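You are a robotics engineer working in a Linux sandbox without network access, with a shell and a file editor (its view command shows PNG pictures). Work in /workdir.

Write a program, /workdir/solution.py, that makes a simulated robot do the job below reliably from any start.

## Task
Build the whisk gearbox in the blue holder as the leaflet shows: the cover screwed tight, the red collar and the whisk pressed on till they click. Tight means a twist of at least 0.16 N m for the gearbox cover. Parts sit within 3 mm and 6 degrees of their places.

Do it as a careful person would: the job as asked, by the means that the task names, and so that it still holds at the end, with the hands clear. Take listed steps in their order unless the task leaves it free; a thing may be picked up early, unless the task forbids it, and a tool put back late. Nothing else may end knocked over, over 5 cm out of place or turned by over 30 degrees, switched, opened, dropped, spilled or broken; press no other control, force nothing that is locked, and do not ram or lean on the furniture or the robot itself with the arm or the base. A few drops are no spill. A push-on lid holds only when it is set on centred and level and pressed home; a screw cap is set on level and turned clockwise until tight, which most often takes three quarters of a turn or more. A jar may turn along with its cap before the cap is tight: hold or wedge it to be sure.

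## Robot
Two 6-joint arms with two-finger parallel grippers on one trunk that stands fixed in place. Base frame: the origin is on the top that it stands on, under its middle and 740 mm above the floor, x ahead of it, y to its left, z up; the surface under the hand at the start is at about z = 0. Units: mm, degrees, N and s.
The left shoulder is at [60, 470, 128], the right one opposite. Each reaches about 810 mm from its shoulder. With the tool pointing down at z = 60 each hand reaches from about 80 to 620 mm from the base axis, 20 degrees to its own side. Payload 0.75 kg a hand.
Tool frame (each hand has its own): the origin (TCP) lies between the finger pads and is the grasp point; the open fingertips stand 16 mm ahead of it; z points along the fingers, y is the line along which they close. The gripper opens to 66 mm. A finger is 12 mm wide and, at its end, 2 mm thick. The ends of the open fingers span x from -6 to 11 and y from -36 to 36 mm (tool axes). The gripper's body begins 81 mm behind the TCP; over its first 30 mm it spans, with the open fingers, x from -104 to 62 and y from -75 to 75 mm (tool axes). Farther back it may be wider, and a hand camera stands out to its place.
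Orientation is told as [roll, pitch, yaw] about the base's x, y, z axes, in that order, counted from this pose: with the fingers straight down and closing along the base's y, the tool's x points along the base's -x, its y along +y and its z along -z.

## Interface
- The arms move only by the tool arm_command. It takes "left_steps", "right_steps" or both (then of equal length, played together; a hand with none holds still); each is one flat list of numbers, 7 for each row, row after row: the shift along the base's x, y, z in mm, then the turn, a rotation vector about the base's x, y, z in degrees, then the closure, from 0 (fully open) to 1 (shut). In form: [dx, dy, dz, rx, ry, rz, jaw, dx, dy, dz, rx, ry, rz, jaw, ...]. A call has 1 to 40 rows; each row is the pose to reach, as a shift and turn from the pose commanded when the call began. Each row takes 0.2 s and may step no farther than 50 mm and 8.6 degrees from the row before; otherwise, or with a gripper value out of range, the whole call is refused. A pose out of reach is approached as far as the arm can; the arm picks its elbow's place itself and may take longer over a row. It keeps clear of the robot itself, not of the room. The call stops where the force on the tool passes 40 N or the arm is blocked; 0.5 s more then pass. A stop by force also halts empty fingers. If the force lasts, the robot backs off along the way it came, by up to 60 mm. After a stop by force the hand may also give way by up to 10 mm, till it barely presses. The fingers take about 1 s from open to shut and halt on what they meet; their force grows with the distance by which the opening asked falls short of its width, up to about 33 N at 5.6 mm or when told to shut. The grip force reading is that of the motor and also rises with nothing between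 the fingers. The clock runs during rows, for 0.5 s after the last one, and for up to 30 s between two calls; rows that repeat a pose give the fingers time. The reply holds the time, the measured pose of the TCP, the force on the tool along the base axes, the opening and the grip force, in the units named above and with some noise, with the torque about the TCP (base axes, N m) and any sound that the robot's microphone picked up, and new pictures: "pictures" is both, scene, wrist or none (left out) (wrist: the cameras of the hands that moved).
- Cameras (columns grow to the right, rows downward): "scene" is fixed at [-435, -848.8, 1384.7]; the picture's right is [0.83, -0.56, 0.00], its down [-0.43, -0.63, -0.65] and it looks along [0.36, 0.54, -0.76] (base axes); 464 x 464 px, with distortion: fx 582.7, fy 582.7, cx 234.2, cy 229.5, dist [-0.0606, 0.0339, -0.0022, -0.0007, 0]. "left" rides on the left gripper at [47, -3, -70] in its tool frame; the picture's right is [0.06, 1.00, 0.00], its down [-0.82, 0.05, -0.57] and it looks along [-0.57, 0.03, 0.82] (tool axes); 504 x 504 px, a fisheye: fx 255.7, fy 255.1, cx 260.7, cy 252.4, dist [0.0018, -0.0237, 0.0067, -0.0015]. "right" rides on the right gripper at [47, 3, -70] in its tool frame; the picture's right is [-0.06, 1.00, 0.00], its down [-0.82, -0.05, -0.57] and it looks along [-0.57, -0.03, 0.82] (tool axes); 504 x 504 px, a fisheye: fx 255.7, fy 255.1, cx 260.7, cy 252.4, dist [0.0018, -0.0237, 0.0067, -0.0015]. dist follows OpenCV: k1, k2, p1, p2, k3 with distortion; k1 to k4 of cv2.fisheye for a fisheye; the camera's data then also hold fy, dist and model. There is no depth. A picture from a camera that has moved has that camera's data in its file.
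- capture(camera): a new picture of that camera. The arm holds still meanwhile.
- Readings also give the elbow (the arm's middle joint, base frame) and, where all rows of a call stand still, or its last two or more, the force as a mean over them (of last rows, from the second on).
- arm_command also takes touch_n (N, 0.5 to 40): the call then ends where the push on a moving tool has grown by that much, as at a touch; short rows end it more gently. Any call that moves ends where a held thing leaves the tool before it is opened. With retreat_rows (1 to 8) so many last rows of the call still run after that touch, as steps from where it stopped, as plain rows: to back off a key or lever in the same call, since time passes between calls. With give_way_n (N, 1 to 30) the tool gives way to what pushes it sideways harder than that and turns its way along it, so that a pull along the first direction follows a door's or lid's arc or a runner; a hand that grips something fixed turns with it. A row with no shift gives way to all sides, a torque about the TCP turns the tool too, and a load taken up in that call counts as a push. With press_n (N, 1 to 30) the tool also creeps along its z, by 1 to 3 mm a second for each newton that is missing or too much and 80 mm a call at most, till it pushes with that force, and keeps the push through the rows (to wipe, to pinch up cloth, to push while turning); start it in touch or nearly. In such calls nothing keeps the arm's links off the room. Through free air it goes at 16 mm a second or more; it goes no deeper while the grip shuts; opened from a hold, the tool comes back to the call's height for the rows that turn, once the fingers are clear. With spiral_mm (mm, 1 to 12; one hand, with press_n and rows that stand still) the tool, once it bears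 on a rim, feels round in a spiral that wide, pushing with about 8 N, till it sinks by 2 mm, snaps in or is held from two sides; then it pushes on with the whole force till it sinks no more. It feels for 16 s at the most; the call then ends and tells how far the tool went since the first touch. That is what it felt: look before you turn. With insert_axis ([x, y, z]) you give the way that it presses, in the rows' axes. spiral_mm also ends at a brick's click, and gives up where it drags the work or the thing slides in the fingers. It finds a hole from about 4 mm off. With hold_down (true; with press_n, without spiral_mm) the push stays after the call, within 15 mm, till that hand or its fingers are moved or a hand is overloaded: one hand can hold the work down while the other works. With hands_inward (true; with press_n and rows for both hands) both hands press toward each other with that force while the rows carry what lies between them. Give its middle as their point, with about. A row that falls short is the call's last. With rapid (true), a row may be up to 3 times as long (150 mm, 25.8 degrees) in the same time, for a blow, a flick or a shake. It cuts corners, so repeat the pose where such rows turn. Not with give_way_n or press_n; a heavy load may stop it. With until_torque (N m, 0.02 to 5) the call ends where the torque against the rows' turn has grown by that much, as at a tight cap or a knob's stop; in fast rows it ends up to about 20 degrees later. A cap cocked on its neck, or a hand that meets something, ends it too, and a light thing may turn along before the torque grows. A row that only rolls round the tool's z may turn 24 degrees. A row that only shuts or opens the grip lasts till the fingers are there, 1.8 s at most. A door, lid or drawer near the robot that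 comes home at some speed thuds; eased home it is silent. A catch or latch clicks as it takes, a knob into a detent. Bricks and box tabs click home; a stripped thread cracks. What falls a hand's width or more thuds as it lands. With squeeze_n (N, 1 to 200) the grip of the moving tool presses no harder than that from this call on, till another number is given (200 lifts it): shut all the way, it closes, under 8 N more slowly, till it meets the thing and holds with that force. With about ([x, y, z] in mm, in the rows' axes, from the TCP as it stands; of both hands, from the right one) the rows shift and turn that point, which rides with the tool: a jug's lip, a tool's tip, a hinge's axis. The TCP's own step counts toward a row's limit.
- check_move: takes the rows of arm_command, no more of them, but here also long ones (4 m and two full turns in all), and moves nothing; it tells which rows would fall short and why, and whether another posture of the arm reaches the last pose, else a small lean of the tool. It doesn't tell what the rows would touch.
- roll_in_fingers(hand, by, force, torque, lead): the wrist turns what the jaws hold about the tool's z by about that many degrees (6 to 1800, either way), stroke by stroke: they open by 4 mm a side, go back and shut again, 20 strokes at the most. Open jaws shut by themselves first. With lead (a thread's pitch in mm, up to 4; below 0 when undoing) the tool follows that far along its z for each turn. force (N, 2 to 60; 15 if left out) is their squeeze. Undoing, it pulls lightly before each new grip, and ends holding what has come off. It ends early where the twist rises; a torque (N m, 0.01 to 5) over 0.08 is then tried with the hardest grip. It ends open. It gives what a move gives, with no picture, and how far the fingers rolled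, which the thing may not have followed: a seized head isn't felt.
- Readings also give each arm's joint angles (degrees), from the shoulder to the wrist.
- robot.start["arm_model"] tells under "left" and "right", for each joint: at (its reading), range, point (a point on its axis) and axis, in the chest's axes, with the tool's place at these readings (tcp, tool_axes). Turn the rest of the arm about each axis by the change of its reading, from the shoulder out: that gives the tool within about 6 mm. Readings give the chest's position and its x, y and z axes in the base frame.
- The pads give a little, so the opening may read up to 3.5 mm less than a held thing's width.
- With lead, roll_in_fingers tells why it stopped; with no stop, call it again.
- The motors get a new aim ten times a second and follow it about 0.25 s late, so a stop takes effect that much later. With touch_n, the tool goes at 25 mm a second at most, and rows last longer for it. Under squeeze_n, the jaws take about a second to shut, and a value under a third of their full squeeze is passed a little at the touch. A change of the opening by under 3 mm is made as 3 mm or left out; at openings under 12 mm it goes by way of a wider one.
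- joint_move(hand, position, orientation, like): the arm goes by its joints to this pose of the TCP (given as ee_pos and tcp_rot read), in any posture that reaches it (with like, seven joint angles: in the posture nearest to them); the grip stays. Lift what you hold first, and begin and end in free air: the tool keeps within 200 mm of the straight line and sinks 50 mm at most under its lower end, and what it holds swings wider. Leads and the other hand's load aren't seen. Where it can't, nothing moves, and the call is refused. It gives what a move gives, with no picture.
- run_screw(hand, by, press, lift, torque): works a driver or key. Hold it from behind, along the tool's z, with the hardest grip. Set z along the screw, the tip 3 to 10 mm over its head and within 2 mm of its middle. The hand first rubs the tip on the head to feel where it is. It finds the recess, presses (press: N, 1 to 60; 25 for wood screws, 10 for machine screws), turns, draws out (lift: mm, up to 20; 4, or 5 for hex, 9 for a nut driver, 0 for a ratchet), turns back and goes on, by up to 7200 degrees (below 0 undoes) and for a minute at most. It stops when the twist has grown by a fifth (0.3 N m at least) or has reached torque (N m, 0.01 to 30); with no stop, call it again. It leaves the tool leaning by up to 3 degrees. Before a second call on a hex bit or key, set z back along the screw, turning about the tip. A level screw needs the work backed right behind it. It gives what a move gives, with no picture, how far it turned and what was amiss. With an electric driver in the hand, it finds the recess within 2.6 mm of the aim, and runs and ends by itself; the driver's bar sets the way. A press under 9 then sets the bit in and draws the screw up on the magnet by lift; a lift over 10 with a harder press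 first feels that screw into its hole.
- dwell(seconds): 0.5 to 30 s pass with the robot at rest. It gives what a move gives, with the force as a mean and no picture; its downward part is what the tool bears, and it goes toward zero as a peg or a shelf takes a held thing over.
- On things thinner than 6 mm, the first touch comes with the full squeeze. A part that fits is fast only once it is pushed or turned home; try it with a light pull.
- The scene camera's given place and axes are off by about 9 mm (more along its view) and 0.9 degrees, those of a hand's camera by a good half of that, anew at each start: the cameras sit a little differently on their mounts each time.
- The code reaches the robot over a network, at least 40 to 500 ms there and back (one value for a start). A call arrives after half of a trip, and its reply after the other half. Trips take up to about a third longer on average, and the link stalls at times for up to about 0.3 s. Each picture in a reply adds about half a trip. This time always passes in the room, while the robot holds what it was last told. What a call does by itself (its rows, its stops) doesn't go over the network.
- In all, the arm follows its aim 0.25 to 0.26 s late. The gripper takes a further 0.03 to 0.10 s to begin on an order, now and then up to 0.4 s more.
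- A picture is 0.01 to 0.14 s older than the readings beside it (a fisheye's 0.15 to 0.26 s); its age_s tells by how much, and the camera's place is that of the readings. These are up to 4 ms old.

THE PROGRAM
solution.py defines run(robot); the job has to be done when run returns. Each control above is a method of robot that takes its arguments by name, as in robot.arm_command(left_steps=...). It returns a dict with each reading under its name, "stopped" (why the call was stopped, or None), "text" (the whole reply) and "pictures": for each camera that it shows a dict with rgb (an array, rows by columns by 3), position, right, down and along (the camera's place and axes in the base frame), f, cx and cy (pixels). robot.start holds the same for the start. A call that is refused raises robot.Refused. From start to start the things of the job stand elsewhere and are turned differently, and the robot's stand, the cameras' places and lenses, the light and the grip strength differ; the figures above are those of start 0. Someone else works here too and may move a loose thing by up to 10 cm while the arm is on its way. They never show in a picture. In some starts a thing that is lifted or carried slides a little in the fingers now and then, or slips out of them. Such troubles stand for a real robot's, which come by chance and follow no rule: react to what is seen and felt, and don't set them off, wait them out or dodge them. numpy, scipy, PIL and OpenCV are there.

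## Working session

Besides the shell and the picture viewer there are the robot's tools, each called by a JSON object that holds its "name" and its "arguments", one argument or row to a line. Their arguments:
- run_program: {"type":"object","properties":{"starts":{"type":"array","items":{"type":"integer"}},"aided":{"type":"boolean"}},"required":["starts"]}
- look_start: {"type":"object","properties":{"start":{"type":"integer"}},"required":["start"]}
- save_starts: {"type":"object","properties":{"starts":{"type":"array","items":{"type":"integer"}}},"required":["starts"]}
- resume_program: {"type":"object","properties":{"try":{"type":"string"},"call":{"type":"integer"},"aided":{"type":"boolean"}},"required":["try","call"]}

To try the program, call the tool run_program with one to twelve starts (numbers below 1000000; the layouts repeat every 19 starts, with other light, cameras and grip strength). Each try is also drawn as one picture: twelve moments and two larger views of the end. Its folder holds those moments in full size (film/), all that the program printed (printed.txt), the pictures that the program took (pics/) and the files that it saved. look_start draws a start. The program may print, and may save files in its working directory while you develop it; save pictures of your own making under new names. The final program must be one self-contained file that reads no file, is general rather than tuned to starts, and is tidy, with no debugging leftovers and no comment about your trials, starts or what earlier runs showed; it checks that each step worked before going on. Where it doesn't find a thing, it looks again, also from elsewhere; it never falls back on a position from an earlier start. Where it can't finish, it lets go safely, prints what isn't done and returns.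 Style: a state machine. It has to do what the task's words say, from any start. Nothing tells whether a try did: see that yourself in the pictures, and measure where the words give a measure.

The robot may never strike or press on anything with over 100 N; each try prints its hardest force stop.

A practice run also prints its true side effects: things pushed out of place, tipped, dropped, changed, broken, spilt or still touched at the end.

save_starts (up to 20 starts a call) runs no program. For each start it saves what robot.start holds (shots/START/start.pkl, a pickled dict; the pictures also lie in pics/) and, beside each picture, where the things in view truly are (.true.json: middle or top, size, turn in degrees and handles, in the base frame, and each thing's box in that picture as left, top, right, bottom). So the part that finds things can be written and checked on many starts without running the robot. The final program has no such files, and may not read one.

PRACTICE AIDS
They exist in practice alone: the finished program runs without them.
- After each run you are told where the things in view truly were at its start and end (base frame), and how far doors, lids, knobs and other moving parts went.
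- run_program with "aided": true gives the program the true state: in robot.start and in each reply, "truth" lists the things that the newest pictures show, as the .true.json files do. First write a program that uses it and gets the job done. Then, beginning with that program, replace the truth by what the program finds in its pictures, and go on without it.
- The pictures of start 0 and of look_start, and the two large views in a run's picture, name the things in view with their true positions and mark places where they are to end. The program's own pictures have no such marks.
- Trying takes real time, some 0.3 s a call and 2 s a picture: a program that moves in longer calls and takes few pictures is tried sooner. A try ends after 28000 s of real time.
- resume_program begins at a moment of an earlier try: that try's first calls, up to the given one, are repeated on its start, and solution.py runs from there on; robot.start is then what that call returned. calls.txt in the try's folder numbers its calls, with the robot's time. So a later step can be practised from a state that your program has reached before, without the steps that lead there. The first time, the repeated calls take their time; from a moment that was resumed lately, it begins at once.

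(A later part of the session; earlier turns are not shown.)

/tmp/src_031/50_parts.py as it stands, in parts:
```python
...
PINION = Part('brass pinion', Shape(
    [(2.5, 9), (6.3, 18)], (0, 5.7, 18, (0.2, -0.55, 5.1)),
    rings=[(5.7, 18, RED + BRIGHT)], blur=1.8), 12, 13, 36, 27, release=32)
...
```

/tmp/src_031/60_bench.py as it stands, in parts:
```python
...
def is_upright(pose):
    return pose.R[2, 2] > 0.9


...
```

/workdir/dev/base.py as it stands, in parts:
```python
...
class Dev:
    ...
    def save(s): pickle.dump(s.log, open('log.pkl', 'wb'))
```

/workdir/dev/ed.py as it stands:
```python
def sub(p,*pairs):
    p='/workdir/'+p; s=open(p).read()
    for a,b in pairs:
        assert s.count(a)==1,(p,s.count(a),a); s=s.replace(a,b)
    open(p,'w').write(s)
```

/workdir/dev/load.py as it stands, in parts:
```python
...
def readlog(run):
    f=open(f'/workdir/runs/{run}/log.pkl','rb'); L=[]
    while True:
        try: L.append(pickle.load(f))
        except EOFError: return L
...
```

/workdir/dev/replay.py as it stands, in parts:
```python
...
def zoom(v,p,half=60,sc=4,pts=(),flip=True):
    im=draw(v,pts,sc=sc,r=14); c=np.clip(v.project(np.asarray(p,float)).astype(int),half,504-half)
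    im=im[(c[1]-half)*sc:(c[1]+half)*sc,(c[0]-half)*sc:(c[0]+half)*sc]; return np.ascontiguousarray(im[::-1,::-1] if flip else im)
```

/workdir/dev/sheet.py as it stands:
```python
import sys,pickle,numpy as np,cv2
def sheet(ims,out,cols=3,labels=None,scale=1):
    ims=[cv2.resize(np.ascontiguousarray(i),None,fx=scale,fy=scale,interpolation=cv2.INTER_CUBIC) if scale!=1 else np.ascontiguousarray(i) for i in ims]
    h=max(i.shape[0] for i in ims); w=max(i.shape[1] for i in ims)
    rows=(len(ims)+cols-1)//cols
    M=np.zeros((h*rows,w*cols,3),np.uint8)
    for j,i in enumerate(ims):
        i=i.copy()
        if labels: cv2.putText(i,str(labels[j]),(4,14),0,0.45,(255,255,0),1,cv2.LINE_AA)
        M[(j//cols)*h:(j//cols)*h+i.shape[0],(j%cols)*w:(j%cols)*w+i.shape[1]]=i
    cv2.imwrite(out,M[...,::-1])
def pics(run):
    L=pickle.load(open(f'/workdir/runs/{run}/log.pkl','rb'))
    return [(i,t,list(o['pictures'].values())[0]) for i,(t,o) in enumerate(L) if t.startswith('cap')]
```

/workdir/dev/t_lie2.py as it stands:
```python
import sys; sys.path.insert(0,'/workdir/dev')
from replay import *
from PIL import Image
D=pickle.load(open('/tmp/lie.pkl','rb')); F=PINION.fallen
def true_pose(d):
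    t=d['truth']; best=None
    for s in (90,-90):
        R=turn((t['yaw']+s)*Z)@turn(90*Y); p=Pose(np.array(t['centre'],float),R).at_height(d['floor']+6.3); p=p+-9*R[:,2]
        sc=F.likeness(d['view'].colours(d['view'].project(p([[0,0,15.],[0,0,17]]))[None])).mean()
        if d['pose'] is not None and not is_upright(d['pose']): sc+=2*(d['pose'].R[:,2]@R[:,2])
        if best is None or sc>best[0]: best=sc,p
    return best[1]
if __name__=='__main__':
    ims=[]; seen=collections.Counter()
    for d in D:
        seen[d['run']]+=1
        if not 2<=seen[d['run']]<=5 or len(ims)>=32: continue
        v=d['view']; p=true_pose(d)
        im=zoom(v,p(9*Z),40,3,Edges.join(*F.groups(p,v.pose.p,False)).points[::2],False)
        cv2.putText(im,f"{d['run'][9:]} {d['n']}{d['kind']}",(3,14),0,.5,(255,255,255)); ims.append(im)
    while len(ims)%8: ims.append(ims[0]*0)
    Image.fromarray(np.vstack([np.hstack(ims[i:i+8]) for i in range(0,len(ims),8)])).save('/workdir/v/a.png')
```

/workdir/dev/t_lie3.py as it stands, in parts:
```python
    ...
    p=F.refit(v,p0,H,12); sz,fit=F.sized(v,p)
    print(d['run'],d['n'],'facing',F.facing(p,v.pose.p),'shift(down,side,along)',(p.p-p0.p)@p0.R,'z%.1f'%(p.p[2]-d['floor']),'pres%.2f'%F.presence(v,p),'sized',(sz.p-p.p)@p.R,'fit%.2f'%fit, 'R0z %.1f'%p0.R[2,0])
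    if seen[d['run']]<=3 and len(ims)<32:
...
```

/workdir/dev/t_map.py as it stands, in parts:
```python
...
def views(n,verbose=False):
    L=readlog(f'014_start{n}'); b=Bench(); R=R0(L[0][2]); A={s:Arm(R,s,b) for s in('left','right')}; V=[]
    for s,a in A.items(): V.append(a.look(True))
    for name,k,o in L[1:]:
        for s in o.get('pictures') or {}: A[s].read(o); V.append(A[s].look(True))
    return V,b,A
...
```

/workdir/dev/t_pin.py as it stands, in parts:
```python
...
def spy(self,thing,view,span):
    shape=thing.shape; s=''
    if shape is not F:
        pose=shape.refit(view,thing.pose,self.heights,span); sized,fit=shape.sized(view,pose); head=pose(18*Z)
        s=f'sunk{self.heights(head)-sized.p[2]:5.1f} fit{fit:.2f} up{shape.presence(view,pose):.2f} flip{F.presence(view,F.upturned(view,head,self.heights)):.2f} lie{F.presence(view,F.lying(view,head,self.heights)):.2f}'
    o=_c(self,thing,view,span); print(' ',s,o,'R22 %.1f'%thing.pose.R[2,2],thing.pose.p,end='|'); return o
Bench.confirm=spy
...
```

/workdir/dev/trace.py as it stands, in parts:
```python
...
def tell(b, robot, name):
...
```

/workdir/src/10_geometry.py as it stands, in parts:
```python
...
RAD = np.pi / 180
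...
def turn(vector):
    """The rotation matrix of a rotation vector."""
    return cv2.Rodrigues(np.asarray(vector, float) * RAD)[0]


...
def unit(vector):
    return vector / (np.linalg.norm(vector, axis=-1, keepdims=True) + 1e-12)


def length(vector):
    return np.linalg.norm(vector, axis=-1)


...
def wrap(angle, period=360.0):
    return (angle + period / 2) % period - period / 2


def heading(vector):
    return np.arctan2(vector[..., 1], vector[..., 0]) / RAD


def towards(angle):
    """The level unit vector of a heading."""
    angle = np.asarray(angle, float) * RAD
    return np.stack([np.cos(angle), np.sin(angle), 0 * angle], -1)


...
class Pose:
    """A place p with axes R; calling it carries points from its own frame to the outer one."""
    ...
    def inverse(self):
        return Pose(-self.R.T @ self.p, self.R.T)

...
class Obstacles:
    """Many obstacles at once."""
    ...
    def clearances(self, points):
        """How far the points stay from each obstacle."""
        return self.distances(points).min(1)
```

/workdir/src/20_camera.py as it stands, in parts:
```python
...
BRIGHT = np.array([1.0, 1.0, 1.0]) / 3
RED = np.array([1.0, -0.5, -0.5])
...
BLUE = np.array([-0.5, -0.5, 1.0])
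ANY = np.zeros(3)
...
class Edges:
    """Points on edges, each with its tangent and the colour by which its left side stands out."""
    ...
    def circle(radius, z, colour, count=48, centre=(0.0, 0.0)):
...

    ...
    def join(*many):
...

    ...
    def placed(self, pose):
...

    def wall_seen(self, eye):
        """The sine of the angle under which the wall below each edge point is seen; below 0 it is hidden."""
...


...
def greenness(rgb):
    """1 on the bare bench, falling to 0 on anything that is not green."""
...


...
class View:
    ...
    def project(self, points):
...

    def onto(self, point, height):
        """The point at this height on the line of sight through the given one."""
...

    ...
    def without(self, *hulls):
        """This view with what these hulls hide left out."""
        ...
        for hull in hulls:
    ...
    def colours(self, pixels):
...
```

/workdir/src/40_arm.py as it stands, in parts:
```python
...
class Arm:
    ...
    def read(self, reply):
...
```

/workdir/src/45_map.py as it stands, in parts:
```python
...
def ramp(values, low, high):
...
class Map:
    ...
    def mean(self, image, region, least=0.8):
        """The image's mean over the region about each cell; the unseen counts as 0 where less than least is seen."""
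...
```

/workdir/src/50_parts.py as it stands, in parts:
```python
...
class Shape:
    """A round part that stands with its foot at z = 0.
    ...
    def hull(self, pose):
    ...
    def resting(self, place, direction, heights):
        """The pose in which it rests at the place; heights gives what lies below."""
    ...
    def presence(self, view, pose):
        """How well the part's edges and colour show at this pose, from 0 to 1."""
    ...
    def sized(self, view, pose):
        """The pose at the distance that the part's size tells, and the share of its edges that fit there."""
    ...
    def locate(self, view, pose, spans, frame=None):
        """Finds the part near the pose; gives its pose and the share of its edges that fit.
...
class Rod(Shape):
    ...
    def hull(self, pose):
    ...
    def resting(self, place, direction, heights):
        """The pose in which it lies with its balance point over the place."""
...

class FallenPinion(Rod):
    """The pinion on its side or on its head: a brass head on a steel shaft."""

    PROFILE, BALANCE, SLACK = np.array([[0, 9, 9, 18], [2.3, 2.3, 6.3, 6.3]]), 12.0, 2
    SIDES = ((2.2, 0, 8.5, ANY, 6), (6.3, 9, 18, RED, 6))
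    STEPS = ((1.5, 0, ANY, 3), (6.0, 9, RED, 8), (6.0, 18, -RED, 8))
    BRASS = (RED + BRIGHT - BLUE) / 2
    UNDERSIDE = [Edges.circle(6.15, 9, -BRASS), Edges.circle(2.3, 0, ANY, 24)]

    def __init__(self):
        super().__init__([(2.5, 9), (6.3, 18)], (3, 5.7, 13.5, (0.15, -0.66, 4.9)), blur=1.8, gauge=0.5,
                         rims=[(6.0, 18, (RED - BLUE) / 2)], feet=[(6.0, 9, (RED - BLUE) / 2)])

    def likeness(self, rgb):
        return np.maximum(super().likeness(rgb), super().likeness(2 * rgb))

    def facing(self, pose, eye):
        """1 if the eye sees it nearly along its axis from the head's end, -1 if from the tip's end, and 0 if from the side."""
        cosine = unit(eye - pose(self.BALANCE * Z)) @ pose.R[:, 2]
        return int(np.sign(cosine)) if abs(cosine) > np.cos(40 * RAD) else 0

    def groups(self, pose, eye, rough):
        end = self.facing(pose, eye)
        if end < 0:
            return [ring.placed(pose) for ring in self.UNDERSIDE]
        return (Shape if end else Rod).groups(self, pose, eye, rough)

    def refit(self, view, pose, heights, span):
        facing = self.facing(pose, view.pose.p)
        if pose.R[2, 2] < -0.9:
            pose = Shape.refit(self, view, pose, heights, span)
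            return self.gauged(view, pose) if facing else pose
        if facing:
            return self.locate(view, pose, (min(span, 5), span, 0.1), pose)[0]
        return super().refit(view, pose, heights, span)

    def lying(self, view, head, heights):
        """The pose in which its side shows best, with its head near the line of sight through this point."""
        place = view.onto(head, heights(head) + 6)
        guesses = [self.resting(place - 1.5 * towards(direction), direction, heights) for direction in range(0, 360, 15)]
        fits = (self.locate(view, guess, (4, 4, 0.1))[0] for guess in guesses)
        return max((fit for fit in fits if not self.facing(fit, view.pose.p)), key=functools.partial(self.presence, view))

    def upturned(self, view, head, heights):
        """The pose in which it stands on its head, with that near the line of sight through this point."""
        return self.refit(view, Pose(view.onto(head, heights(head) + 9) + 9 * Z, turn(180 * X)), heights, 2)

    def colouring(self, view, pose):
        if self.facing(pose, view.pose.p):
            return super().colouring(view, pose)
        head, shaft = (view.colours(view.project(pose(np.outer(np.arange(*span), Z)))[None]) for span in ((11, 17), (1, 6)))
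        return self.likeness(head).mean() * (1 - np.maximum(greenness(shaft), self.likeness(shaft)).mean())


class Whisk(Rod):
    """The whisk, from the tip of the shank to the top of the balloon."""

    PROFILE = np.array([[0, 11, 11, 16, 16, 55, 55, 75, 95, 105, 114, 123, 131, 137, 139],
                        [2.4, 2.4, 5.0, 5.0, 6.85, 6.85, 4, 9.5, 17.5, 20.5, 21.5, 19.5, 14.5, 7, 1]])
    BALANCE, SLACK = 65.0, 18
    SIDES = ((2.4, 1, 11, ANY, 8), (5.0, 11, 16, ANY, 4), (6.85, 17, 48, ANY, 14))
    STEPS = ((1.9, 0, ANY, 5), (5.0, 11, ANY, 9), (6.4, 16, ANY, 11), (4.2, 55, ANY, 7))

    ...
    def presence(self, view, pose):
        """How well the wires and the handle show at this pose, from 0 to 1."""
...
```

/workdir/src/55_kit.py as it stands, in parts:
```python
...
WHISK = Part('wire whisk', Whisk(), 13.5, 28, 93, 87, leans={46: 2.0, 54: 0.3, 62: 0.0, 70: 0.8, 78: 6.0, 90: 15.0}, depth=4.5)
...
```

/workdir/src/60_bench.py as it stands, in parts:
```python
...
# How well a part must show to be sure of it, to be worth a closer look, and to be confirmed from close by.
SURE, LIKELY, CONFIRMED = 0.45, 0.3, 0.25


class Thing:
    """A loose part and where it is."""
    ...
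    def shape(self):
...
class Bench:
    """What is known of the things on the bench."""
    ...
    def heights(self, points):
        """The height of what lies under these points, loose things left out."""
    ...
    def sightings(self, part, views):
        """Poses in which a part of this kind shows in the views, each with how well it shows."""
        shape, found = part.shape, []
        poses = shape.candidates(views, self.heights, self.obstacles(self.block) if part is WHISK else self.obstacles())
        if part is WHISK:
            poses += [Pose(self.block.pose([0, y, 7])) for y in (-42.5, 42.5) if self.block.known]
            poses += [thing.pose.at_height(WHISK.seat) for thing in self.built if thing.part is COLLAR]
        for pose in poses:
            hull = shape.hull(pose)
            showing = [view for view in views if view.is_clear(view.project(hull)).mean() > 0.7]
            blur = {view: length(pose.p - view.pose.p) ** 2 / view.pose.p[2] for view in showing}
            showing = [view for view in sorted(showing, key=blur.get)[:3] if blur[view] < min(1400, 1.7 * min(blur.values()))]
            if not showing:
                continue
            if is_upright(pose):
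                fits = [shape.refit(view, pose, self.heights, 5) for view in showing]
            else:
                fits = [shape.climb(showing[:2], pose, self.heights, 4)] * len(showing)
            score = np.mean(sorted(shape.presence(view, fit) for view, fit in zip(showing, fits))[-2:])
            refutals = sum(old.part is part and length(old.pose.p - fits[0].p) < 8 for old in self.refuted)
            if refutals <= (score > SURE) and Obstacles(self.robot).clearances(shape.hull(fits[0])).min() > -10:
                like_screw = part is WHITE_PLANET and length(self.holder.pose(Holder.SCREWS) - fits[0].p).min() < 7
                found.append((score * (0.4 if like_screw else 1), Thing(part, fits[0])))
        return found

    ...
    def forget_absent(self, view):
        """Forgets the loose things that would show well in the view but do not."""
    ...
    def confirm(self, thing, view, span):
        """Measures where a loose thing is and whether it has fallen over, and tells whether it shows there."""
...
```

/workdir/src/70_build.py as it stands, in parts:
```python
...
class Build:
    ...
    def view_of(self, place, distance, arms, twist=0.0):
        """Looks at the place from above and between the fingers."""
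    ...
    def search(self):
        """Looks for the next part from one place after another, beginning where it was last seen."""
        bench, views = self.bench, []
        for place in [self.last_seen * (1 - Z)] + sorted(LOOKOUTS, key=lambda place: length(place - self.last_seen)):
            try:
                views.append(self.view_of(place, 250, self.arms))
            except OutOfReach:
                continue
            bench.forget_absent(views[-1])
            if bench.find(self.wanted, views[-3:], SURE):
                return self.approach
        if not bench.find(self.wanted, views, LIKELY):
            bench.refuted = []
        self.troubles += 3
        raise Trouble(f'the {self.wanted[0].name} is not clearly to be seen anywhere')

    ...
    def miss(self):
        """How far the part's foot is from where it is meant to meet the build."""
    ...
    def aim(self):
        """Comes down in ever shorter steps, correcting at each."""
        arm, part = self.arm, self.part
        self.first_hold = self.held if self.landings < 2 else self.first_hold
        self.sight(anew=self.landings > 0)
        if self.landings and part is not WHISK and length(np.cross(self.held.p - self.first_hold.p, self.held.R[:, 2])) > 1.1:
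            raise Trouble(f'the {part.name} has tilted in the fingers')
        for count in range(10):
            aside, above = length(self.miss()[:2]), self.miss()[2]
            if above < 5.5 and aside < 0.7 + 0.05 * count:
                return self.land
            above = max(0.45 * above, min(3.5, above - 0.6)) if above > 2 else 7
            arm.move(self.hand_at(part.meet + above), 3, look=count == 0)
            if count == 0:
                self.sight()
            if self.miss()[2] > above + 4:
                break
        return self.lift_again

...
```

View /workdir/v/a.png

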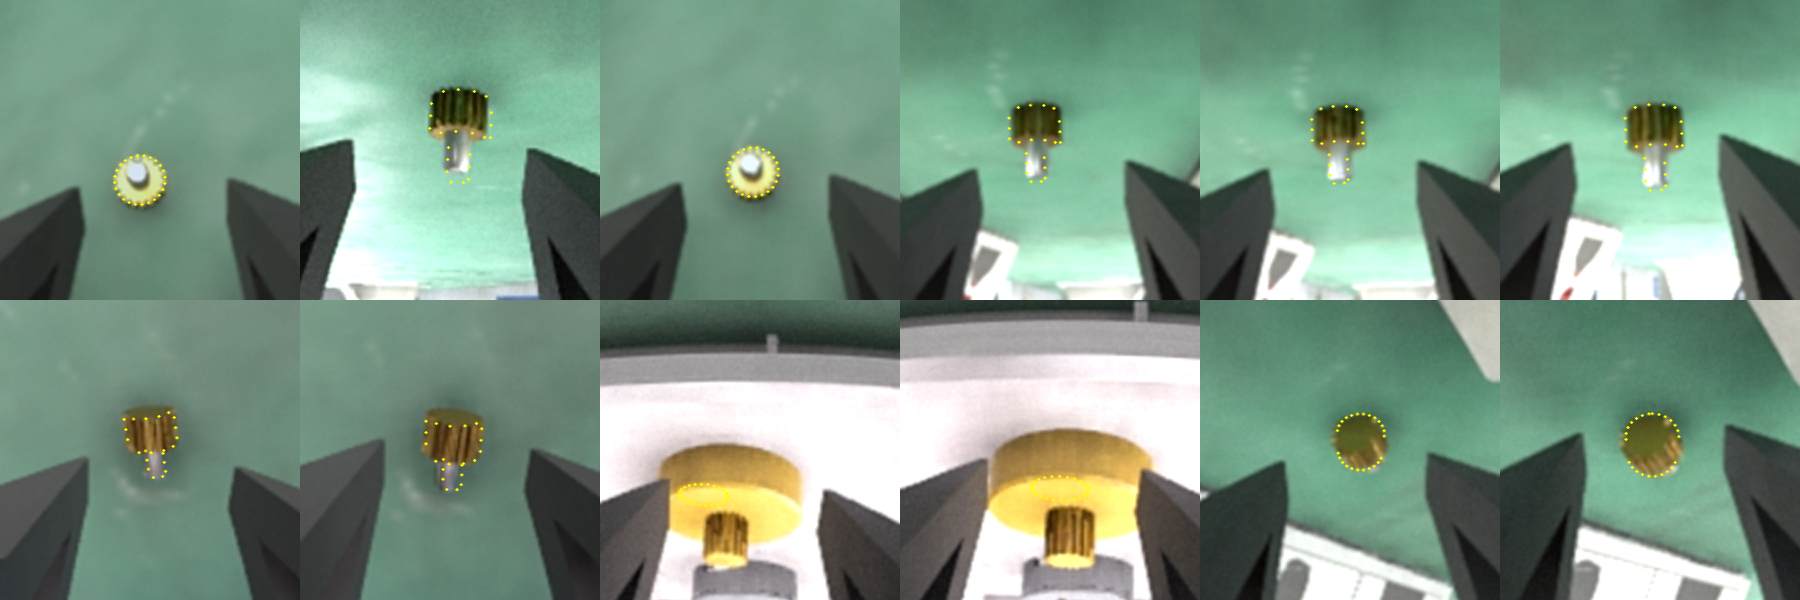

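```bash
cd /workdir; tail -22 runs/035_start16/out.txt | cut -c1-190; tail -8 runs/035_start16/moves.txt | cut -c1-200; cat src/45_map.py | head -30; python - <<'E'
import sys; sys.path.insert(0,'dev')
from load import *
L=readlog('035_start16')
for i,(n,k,o) in enumerate(L):
    if o.get('stopped'): print(i,o['left_ee_pos'],o['left_tcp_rot'],o['left_force'],o['left_joint angles'],o['left_elbow'],o['right_ee_pos'],o['stopped'][:60])
E
```

```text
     cpu 39
114 TROUBLE in approach no hand can take the brass pinion
 115 t 362.2 back_off   brass pinion r op 65.5 F[ 3.4  3.6 -0.2] TRUE[240, -90, 42] z35 tilt90 yaw-96  
 115 t 362.2 approach   brass pinion r op 65.5 F[ 3.4  3.6 -0.2] lean15 at[229.3 -79.3  20. ] TRUE[240, -90, 42] z35 tilt90 yaw-96  
165 TROUBLE in search the brass pinion is not clearly to be seen anywhere
     cpu 52
 166 t 529.4 back_off   brass pinion l op 65.9 F[ 2.5 -1.5  1.5] TRUE[240, -90, 42] z35 tilt90 yaw-96  
 166 t 529.4 approach   brass pinion l op 65.9 F[ 2.5 -1.5  1.5] lean31 at[229.3 -79.3  20. ] TRUE[240, -90, 42] z35 tilt90 yaw-96  
 170 t 542.8 search     [('nose co', [267, 112, 4]), ('black p', [207, 121, 4]), ('gearbox', [326, -374, 4]), ('black p', [217, 185, 4]), ('black p', [227, 249, 4]), ('yellow ', [208, -304, 
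170 TROUBLE in approach no hand can take the brass pinion
 171 t 550.0 back_off   brass pinion r op 65.5 F[-1.5 -3.1 -0.5] TRUE[240, -90, 42] z35 tilt90 yaw-96  
 171 t 550.0 approach   brass pinion r op 65.5 F[-1.5 -3.1 -0.5] lean1 at[229.5 -82.   20. ] TRUE[240, -90, 42] z35 tilt90 yaw-96  
 173 t 553.9 search     [('nose co', [267, 112, 4]), ('black p', [207, 121, 4]), ('gearbox', [326, -374, 4]), ('black p', [217, 185, 4]), ('black p', [227, 249, 4]), ('yellow ', [208, -304, 
177 TROUBLE in approach the brass pinion is not where it was seen presence0.00 NO
 178 t 571.5 back_off   brass pinion l op 30.0 F[ 0.3 -0.6  3.5] TRUE[240, -90, 42] z35 tilt90 yaw-96  
 178 t 571.5 approach   brass pinion l op 30.0 F[ 0.3 -0.6  3.5] lean38 at[287.2 210.    4. ] TRUE[240, -90, 42] z35 tilt90 yaw-96  
 188 t 602.1 search     [('nose co', [267, 112, 4]), ('black p', [207, 121, 4]), ('gearbox', [326, -374, 4]), ('black p', [217, 185, 4]), ('black p', [227, 249, 4]), ('yellow ', [208, -304, 
     cpu 16
190 TROUBLE in approach stopped in row 18 (left hand): the force on the tool passed its limit at 40 N (the readings are from after the stop); the commanded pose is now the measured one
 191 t 615.0 back_off   brass pinion l op 30.0 F[3.  1.5 0. ] TRUE[240, -90, 42] z35 tilt90 yaw-96  
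193 TROUBLE in approach stopped in row 9 (left hand): the arm was blocked (hand on something outside); the commanded pose is now the measured one
 198 t 630.3 finish     
177 l 18 goal [279.4 180.9  48.8] err [ 0.  -0.   0.3  0.   0.3  0.1] F [-0.4 -0.7  2.7] op 30.0 q [ 64.6  28.1  93.8 -20.9  88.6 -34.8]  
180 l 9 goal [309.6 254.9 164.7] err [-0.2 -0.  -1.2  0.2  0.4  0.4] F [ 5.9 -6.2  2.7] op 65.9 q [ 40.1  -4.2 107.4   2.1  76.5 -80.5]  
182 l 7 goal [216.9 230.1 164.7] err [ 1.8  1.6 -1.3  0.4  0.1 -0.3] F [ 4.8 -5.9  2.6] op 65.9 q [ 55.8 -12.1 115.7   1.9  76.  -35.6]  
184 l 12 goal [355.1 202.3 164.7] err [-0.9 -0.9 -0.5  0.4  0.3  0.2] F [-6.5  4.2 -2. ] op 65.9 q [41.8  8.7 91.3  1.9 79.9 11. ]  
186 l 12 goal [192.3 401.8 164.8] err [-0.1 -1.1 -0.5 -0.1  0.7 -0.1] F [ 3.9 -2.2  2.6] op 65.9 q [ 26.5 -40.  136.3   2.5  83.6 -34.6]  
188 l 16 goal [358.2 332.3 164.8] err [-0.5  0.5  1.2  0.9 -0.2 -0.1] F [-5.3  3.3 -1.9] op 65.9 q [ 24.6  -4.6 107.5   1.2  76.6  53.7]  
196 l 21 goal [240. 300. 200.] err [ 3.7  1.1 -1.1  0.2  0.8  0.1] F [ 4.9 -4.5  2.2] op 30.0 q [ 41.7 -20.1 116.2   2.5  83.8  20.7]  
198 r 3 goal [ 240. -300.  200.] err [-0.2  0.7  1.8  0.1 -0.1 -0.1] F [1.5 2.4 3.7] op 65.5 q [ 42.7 -21.2 116.8   0.6  84.8  24.4]  
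# ---------------------------------------------------------------- the bench from above

def ramp(values, low, high):
    return np.clip((values - low) / (high - low), 0, 1)


class Map:
    """Views laid onto a level plane; each cell comes from the view that shows it best."""

    def __init__(self, views, height, cell):
        self.cell, self.grain = cell, None
        self.points = np.stack(np.meshgrid(np.arange(-120, 600, cell), np.arange(-560, 560, cell), [height],
                                           indexing='ij'), -1)[:, :, 0]
        self.rgb, self.sharpness = np.zeros(self.points.shape, np.float32), np.zeros(self.points.shape[:2])
        for view in views:
            pixels = view.project(self.points)
            sharpness = view.is_clear(pixels) * (view.pose.p[2] - height) / length(self.points - view.pose.p) ** 2
            better = sharpness > np.maximum(self.sharpness, 1 / 1400)
            self.rgb[better], self.sharpness[better] = view.colours(pixels)[better], sharpness[better]
        self.seen = (self.sharpness > 0).astype(np.float32)
        shade, bare = tint(self.rgb), ramp(greenness(self.rgb), 0.15, 0.6)
        blue = ramp(shade[..., 2] - shade[..., 0], 0.25, 0.45) * (1 - bare)
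        self.kinds = {'bare': bare, 'taken': 1 - bare, 'blue': blue, 'dark': ramp(self.rgb.max(-1), 135, 105),
                      'pale': ramp(self.rgb.min(-1), 80, 120) * (1 - bare - blue)}

    def offsets(self, half):
        """The offsets of the cells in a square about its middle."""
        steps = np.arange(-(half // self.cell), half // self.cell + 1) * self.cell
        return np.stack(np.meshgrid(steps, steps, [0.0], indexing='ij'), -1)[:, :, 0]

190 [586.0, 505.7, 66.4] [-5.0, 36.8, 105.6] [6.2, 1.3, 0.0] [-17.0, 35.1, 0.0, 77.1, 40.1, 68.3, 74.7] [272.0, 534.9, 339.0] [238.6, -303.1, 201.8] stopped in row 18 (left hand): the force on the tool passed 
193 [578.0, 509.6, 81.6] [-15.5, 34.5, 89.1] [-6.8, -2.4, -0.9] [-17.8, 32.3, 0.0, 79.1, 40.3, 68.8, 60.9] [261.1, 534.0, 350.0] [238.6, -303.1, 201.9] stopped in row 9 (left hand): the arm was blocked (hand on s
```

View /workdir/runs/035_start16/film.png

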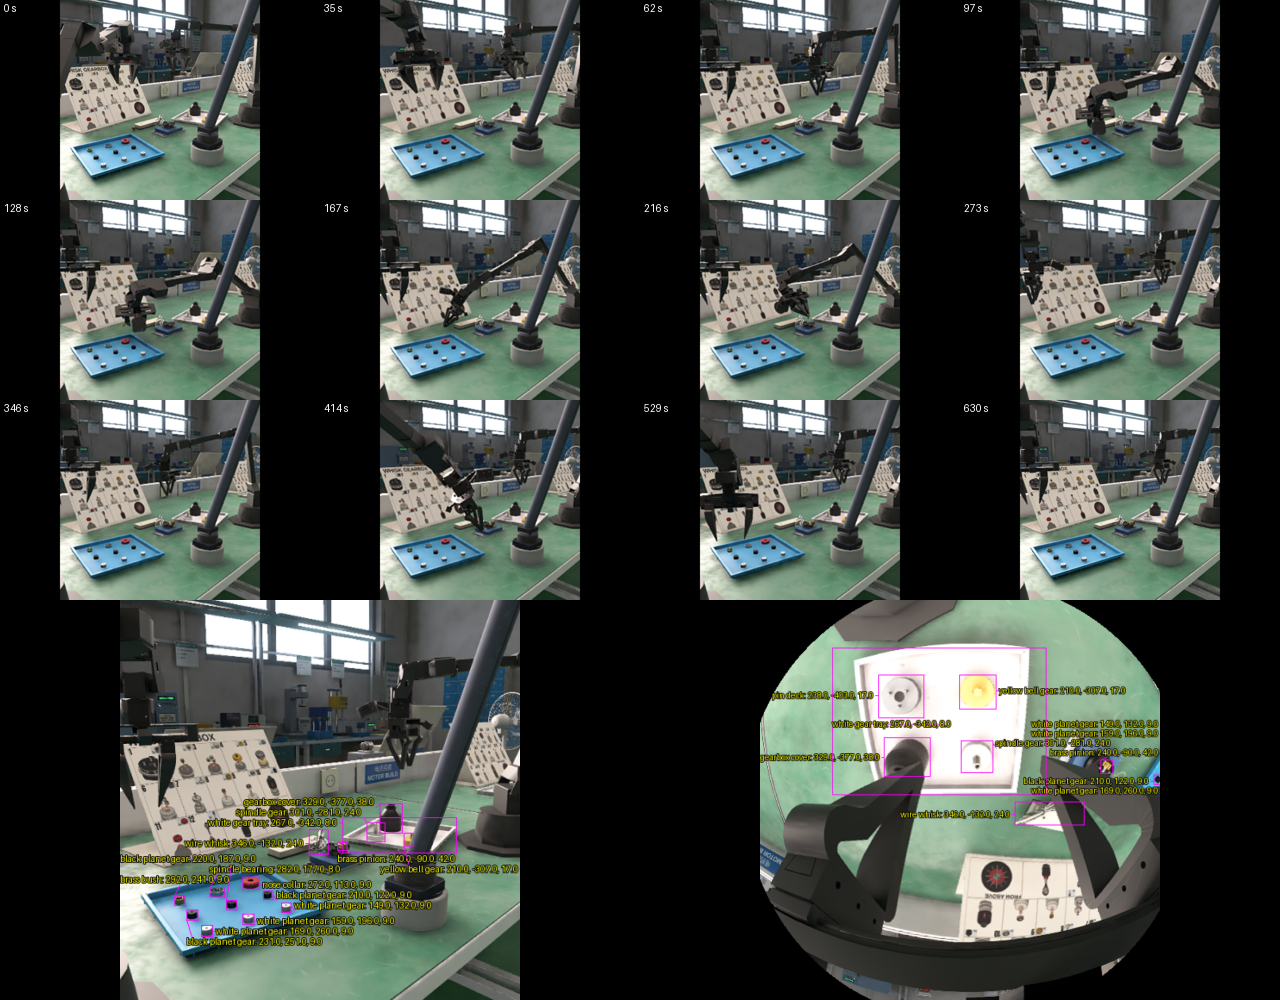

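```bash
cd /workdir; cp src/50_parts.py /tmp/50_old.py; python - <<'E'
import sys,re; sys.path.insert(0,'dev')
from ed import sub
s=open('src/50_parts.py').read()
a=s.index('class FallenPinion'); b=s.index('class Whisk')
s=s[:a]+'''class FallenPinion(Rod):
    """The pinion on its side or on its head: a brass head on a steel shaft."""

    PROFILE, BALANCE, SLACK = np.array([[0, 9, 9, 18], [2.3, 2.3, 6.3, 6.3]]), 12.0, 2
    BRASS = (RED - BLUE) / 2
    SIDES, STEPS = ((2.2, 0, 8.5, ANY, 6), (6.2, 9, 18, BRASS, 6)), ((1.5, 0, ANY, 3),)
    UNDERSIDE = [Edges.circle(6.15, 9, -BRASS - BRIGHT / 2), Edges.circle(2.3, 0, ANY, 24)]

    def __init__(self):
        super().__init__([(2.5, 9), (6.3, 18)], (3, 5.7, 13.5, None), blur=1.8)

    def likeness(self, rgb):
        return ramp(np.log((rgb[..., :2].min(-1) + 8) / (rgb[..., 2] + 8)), 0.05, 0.35)

    def facing(self, pose, eye):
        """1 if the eye sees it nearly along its axis from the head's end, -1 if from the tip's end, and 0 if from the side."""
        cosine = unit(eye - pose(self.BALANCE * Z)) @ pose.R[:, 2]
        return int(np.sign(cosine)) if abs(cosine) > np.cos(40 * RAD) else 0

    def groups(self, pose, eye, rough):
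        end, local = self.facing(pose, eye), pose.inverse()(eye)
        if end < 0:
            return [ring.placed(pose) for ring in self.UNDERSIDE]
        groups = [] if end else super().groups(pose, eye, rough)
        for z, outward in ((9, -1), (18, 1)):
            side = np.sign(local[2] - z)
            rim = Edges.circle(6.0, z, side * self.BRASS, 48 if end else 20)
            groups.append(rim[(rim.wall_seen(local) > 0) == (side != outward)].placed(pose))
        return [edges for edges in groups if len(edges)]

    def refit(self, view, pose, heights, span):
        """Seen along the bench or along its axis it keeps its distance, which such a view cannot tell."""
        facing, sight = self.facing(pose, view.pose.p), unit(pose.p - view.pose.p)
        if pose.R[2, 2] < -0.9 and facing:
            pose = Shape.refit(self, view, pose, heights, span)
            return pose + (self.sized(view, pose)[0].p - pose.p) / 2
        if pose.R[2, 2] < -0.9 or facing:
            frame = Pose(pose.p, turn(heading(sight) * Z) @ turn(90 * Y))
            return self.locate(view, pose, (min(span, 5), span, 0.1), frame)[0]
        return super().refit(view, pose, heights, span)

    def lying(self, view, head, heights):
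        """The pose in which its side shows best, with its head near the line of sight through this point."""
        place = view.onto(head, heights(head) + 6)
        guesses = [self.resting(place - 1.5 * towards(direction), direction, heights) for direction in range(0, 360, 15)]
        fits = (self.locate(view, guess, (4, 4, 0.1))[0] for guess in guesses)
        best = max((fit for fit in fits if not self.facing(fit, view.pose.p)), key=functools.partial(self.presence, view))
        return self.refit(view, best, heights, 4)

    def upturned(self, view, head, heights):
        """The pose in which it stands on its head, with that near the line of sight through this point."""
        return self.refit(view, Pose(view.onto(head, heights(head) + 9) + 9 * Z, turn(180 * X)), heights, 2)

    def colouring(self, view, pose):
        if self.facing(pose, view.pose.p):
            return super().colouring(view, pose)
        head, shaft = (view.colours(view.project(pose(np.outer(np.arange(*span), Z)))[None]) for span in ((11, 17), (1, 5)))
        return self.likeness(head).mean() * (1 - np.maximum(greenness(shaft), self.likeness(shaft)).mean())


'''+s[b:]
open('src/50_parts.py','w').write(s)
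sub('src/70_build.py',('''            try:
                views.append(self.view_of(place, 250, self.arms))
            except OutOfReach:
                continue
            bench.forget_absent(views[-1])
''','''            try:
                view = self.view_of(place, 250, self.arms)
            except OutOfReach:
                continue
            bench.forget_absent(view)
            views.append(view.without(*(thing.shape.hull(thing.pose) for thing in bench.loose if thing.part is not WHISK)))
'''),('''            if self.miss()[2] > above + 4:
                break''','''            elif self.miss()[2] > above + 4:
                break'''))
sub('src/60_bench.py',('''            if refutals <= (score > SURE) and Obstacles(self.robot).clearances(shape.hull(fits[0])).min() > -10:''','''            on_bench = (np.abs(fits[0].p[:2]) < BENCH_REACH).all() and Obstacles(self.robot).clearances(shape.hull(fits[0])).min() > -10
            if on_bench and refutals <= (score > SURE):'''),('''SURE, LIKELY, CONFIRMED = 0.45, 0.3, 0.25
''','''SURE, LIKELY, CONFIRMED = 0.45, 0.3, 0.25
BENCH_REACH = (545, 520)
'''))
E
cat > dev/t_lie4.py <<'E'
"first looks at a fallen pinion that was taken for upright, and side refits: direction and place against the truth"
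import sys; sys.path.insert(0,'/workdir/dev')
from t_lie2 import *
ims=[]; seen=collections.Counter()
class B: pass
for d in D:
    if d['pose'] is None or d['kind']=='g' or not is_upright(d['pose']) or length(d['pose'].p[:2]-d['truth']['centre'][:2])>16: continue
    v=d['view']; b=B(); b.heights=lambda q: np.zeros(np.shape(q)[:-1])+d['floor']
    th=Thing(PINION,d['pose']); ok=Bench.confirm(b,th,v,12); p=th.pose
    print(d['run'][9:],d['n'],ok,'R22 %.1f'%p.R[2,2],'dir err %.0f'%wrap(heading(p.R[:,2])-d['truth']['yaw']+90,180),'pos',(p(9*Z)-d['truth']['centre']).round(1),'pres%.2f'%th.shape.presence(v,p),end=' || \n' if len(ims)%2 else ' || ')
    im=zoom(v,p(9*Z),32,3,Edges.join(*th.shape.groups(p,v.pose.p,False)).points,False)
    cv2.putText(im,f"{d['run'][9:]} {d['n']}{d['kind']}",(3,14),0,.5,(255,255,255)); ims.append(im)
while len(ims)%10: ims.append(ims[0]*0)
Image.fromarray(np.vstack([np.hstack(ims[i:i+10]) for i in range(0,len(ims),10)])).save('/workdir/v/a.png')
E
python dev/t_lie4.py
```

```text
0 42 True R22 -0.0 dir err 2 pos [12.2 -9.7  0.3] pres0.84 || 1 41 True R22 0.0 dir err 2 pos [-0.8  2.8  0.3] pres0.78 || 
1 53 True R22 -0.0 dir err 1 pos [-0.3  2.8  0.5] pres0.59 || 1 65 True R22 -0.0 dir err 1 pos [-0.2  2.5  0.6] pres0.60 || 
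1 81 True R22 -0.0 dir err -0 pos [1.1 2.4 0. ] pres0.62 || 1 93 True R22 -0.0 dir err -0 pos [ 0.3  2.4 -0.3] pres0.70 || 
1 105 True R22 -0.0 dir err 5 pos [ 0.7  3.5 -0.1] pres0.61 || 1 117 True R22 -0.0 dir err 0 pos [0.5 3.  0.2] pres0.70 || 
10 54 True R22 0.0 dir err -3 pos [-0.8  2.2  1.1] pres0.50 || 10 66 True R22 0.0 dir err -1 pos [-0.7  2.7  0.9] pres0.41 || 
13 47 True R22 -0.0 dir err -0 pos [ 0.6 -0.6  0.5] pres0.90 || 13 66 True R22 -0.0 dir err 0 pos [ 0.6 -0.2 -0.5] pres0.98 || 
13 80 True R22 0.0 dir err -1 pos [-0.7  0.5  0.7] pres0.76 || 13 99 True R22 -0.0 dir err -23 pos [ 1.6  3.2 -0.4] pres0.45 || 
13 119 True R22 -0.0 dir err -0 pos [ 0.5 -0.5 -0.6] pres0.98 || 13 140 True R22 0.0 dir err -1 pos [-0.2 -1.3  0.9] pres0.70 || 
13 154 True R22 -0.0 dir err 2 pos [-1.6  0.8 -0.9] pres0.76 || 16 40 True R22 -0.0 dir err -16 pos [-2.   1.5  0. ] pres0.61 || 
16 54 True R22 1.0 dir err -74 pos [-2.5  4.4  1. ] pres0.55 || 16 55 True R22 1.0 dir err -74 pos [0.9 5.5 0.8] pres0.48 || 
16 63 True R22 0.0 dir err -8 pos [ 2.1  0.7 -0.2] pres0.42 || 16 82 True R22 0.0 dir err -7 pos [-0.7  1.7  0.5] pres0.67 || 
16 97 True R22 -0.0 dir err -6 pos [-2.4  0.8 -0.1] pres0.46 || 16 116 True R22 -0.0 dir err 6 pos [-3.   1.6  0.1] pres0.47 || 
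16 135 True R22 0.0 dir err -8 pos [-2.1  0.5 -0. ] pres0.39 || 16 136 True R22 -0.0 dir err -10 pos [ 0.3  0.5 -1. ] pres0.39 || 
16 148 True R22 1.0 dir err -89 pos [-12.2  -8.5   2.5] pres0.63 || 16 149 True R22 1.0 dir err -89 pos [-14.2 -11.1   3. ] pres0.56 || 
16 164 True R22 0.0 dir err -1 pos [ 1.7 -0.3 -0.6] pres0.89 || 2 40 True R22 0.0 dir err 4 pos [ 0.4 -0.3  0.2] pres0.63 || 
3 39 True R22 -0.0 dir err 0 pos [-5.5  0.2  0.1] pres0.44 || 5 43 True R22 -0.0 dir err -32 pos [-5.  11.9  0.2] pres0.31 || 
5 44 True R22 1.0 dir err 26 pos [ 7.3 12.2 -0.2] pres0.61 || 5 54 True R22 0.0 dir err -3 pos [3.2 4.6 0.9] pres0.72 || 
5 79 True R22 0.0 dir err 2 pos [1.5 2.5 0.4] pres0.75 || 5 91 True R22 -0.0 dir err 0 pos [1.5 2.  0.3] pres0.89 || 
5 104 True R22 -0.0 dir err -1 pos [1.7 2.1 0.8] pres0.51 || 6 54 True R22 0.0 dir err -3 pos [-2.4 -1.7  0.8] pres0.40 || 
6 67 True R22 -0.0 dir err 14 pos [-1.8 -2.6 -0.6] pres0.38 || 6 79 True R22 -0.0 dir err -7 pos [-2.3  1.5  0.2] pres0.71 || 
6 91 True R22 0.0 dir err -4 pos [-1.8  0.   1.1] pres0.40 || 6 105 True R22 -0.0 dir err 13 pos [-1.5 -2.3 -0.6] pres0.31 || 
6 117 True R22 0.0 dir err -3 pos [-2.3 -0.2  0.4] pres0.42 || 7 42 True R22 -0.0 dir err 14 pos [-6.9  2.3 -0.2] pres0.57 || 
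7 54 True R22 0.0 dir err -3 pos [-6.9  0.  -0.2] pres0.70 || 7 66 True R22 0.0 dir err 1 pos [-6.6 -1.3 -0.5] pres0.68 || 
7 81 True R22 -0.0 dir err -3 pos [-6.5  0.6  0.2] pres0.63 || 7 99 True R22 -0.0 dir err 3 pos [-6.7 -1.1  0.3] pres0.84 || 
7 114 True R22 -0.0 dir err -4 pos [-6.8  0.3  0.3] pres0.75 || 7 132 False R22 1.0 dir err 2 pos [-3.6 -7.7  3. ] pres0.11 || 
7 137 True R22 0.0 dir err -4 pos [-6.6  0.4  0.6] pres0.68 || 8 42 True R22 -0.0 dir err -1 pos [-1.2 -2.5  0.6] pres0.37 || 
8 90 True R22 -0.0 dir err 3 pos [ 1.2 -0.8  1.3] pres0.81 || 8 102 True R22 -0.0 dir err 1 pos [ 1.2 -0.4  1.6] pres0.77 || 
8 114 True R22 -0.0 dir err -0 pos [1.2 0.  1.2] pres0.79 || 8 127 True R22 -0.0 dir err 0 pos [ 1.4 -0.3  1.3] pres0.72 || 
8 139 True R22 -0.0 dir err 0 pos [ 0.8 -1.2  1.6] pres0.75 || 8 151 True R22 -0.0 dir err -1 pos [ 0.7 -0.1  0.7] pres0.71 || 
9 43 True R22 -0.0 dir err 3 pos [-5.8 -2.6 -0.1] pres0.58 || 
```

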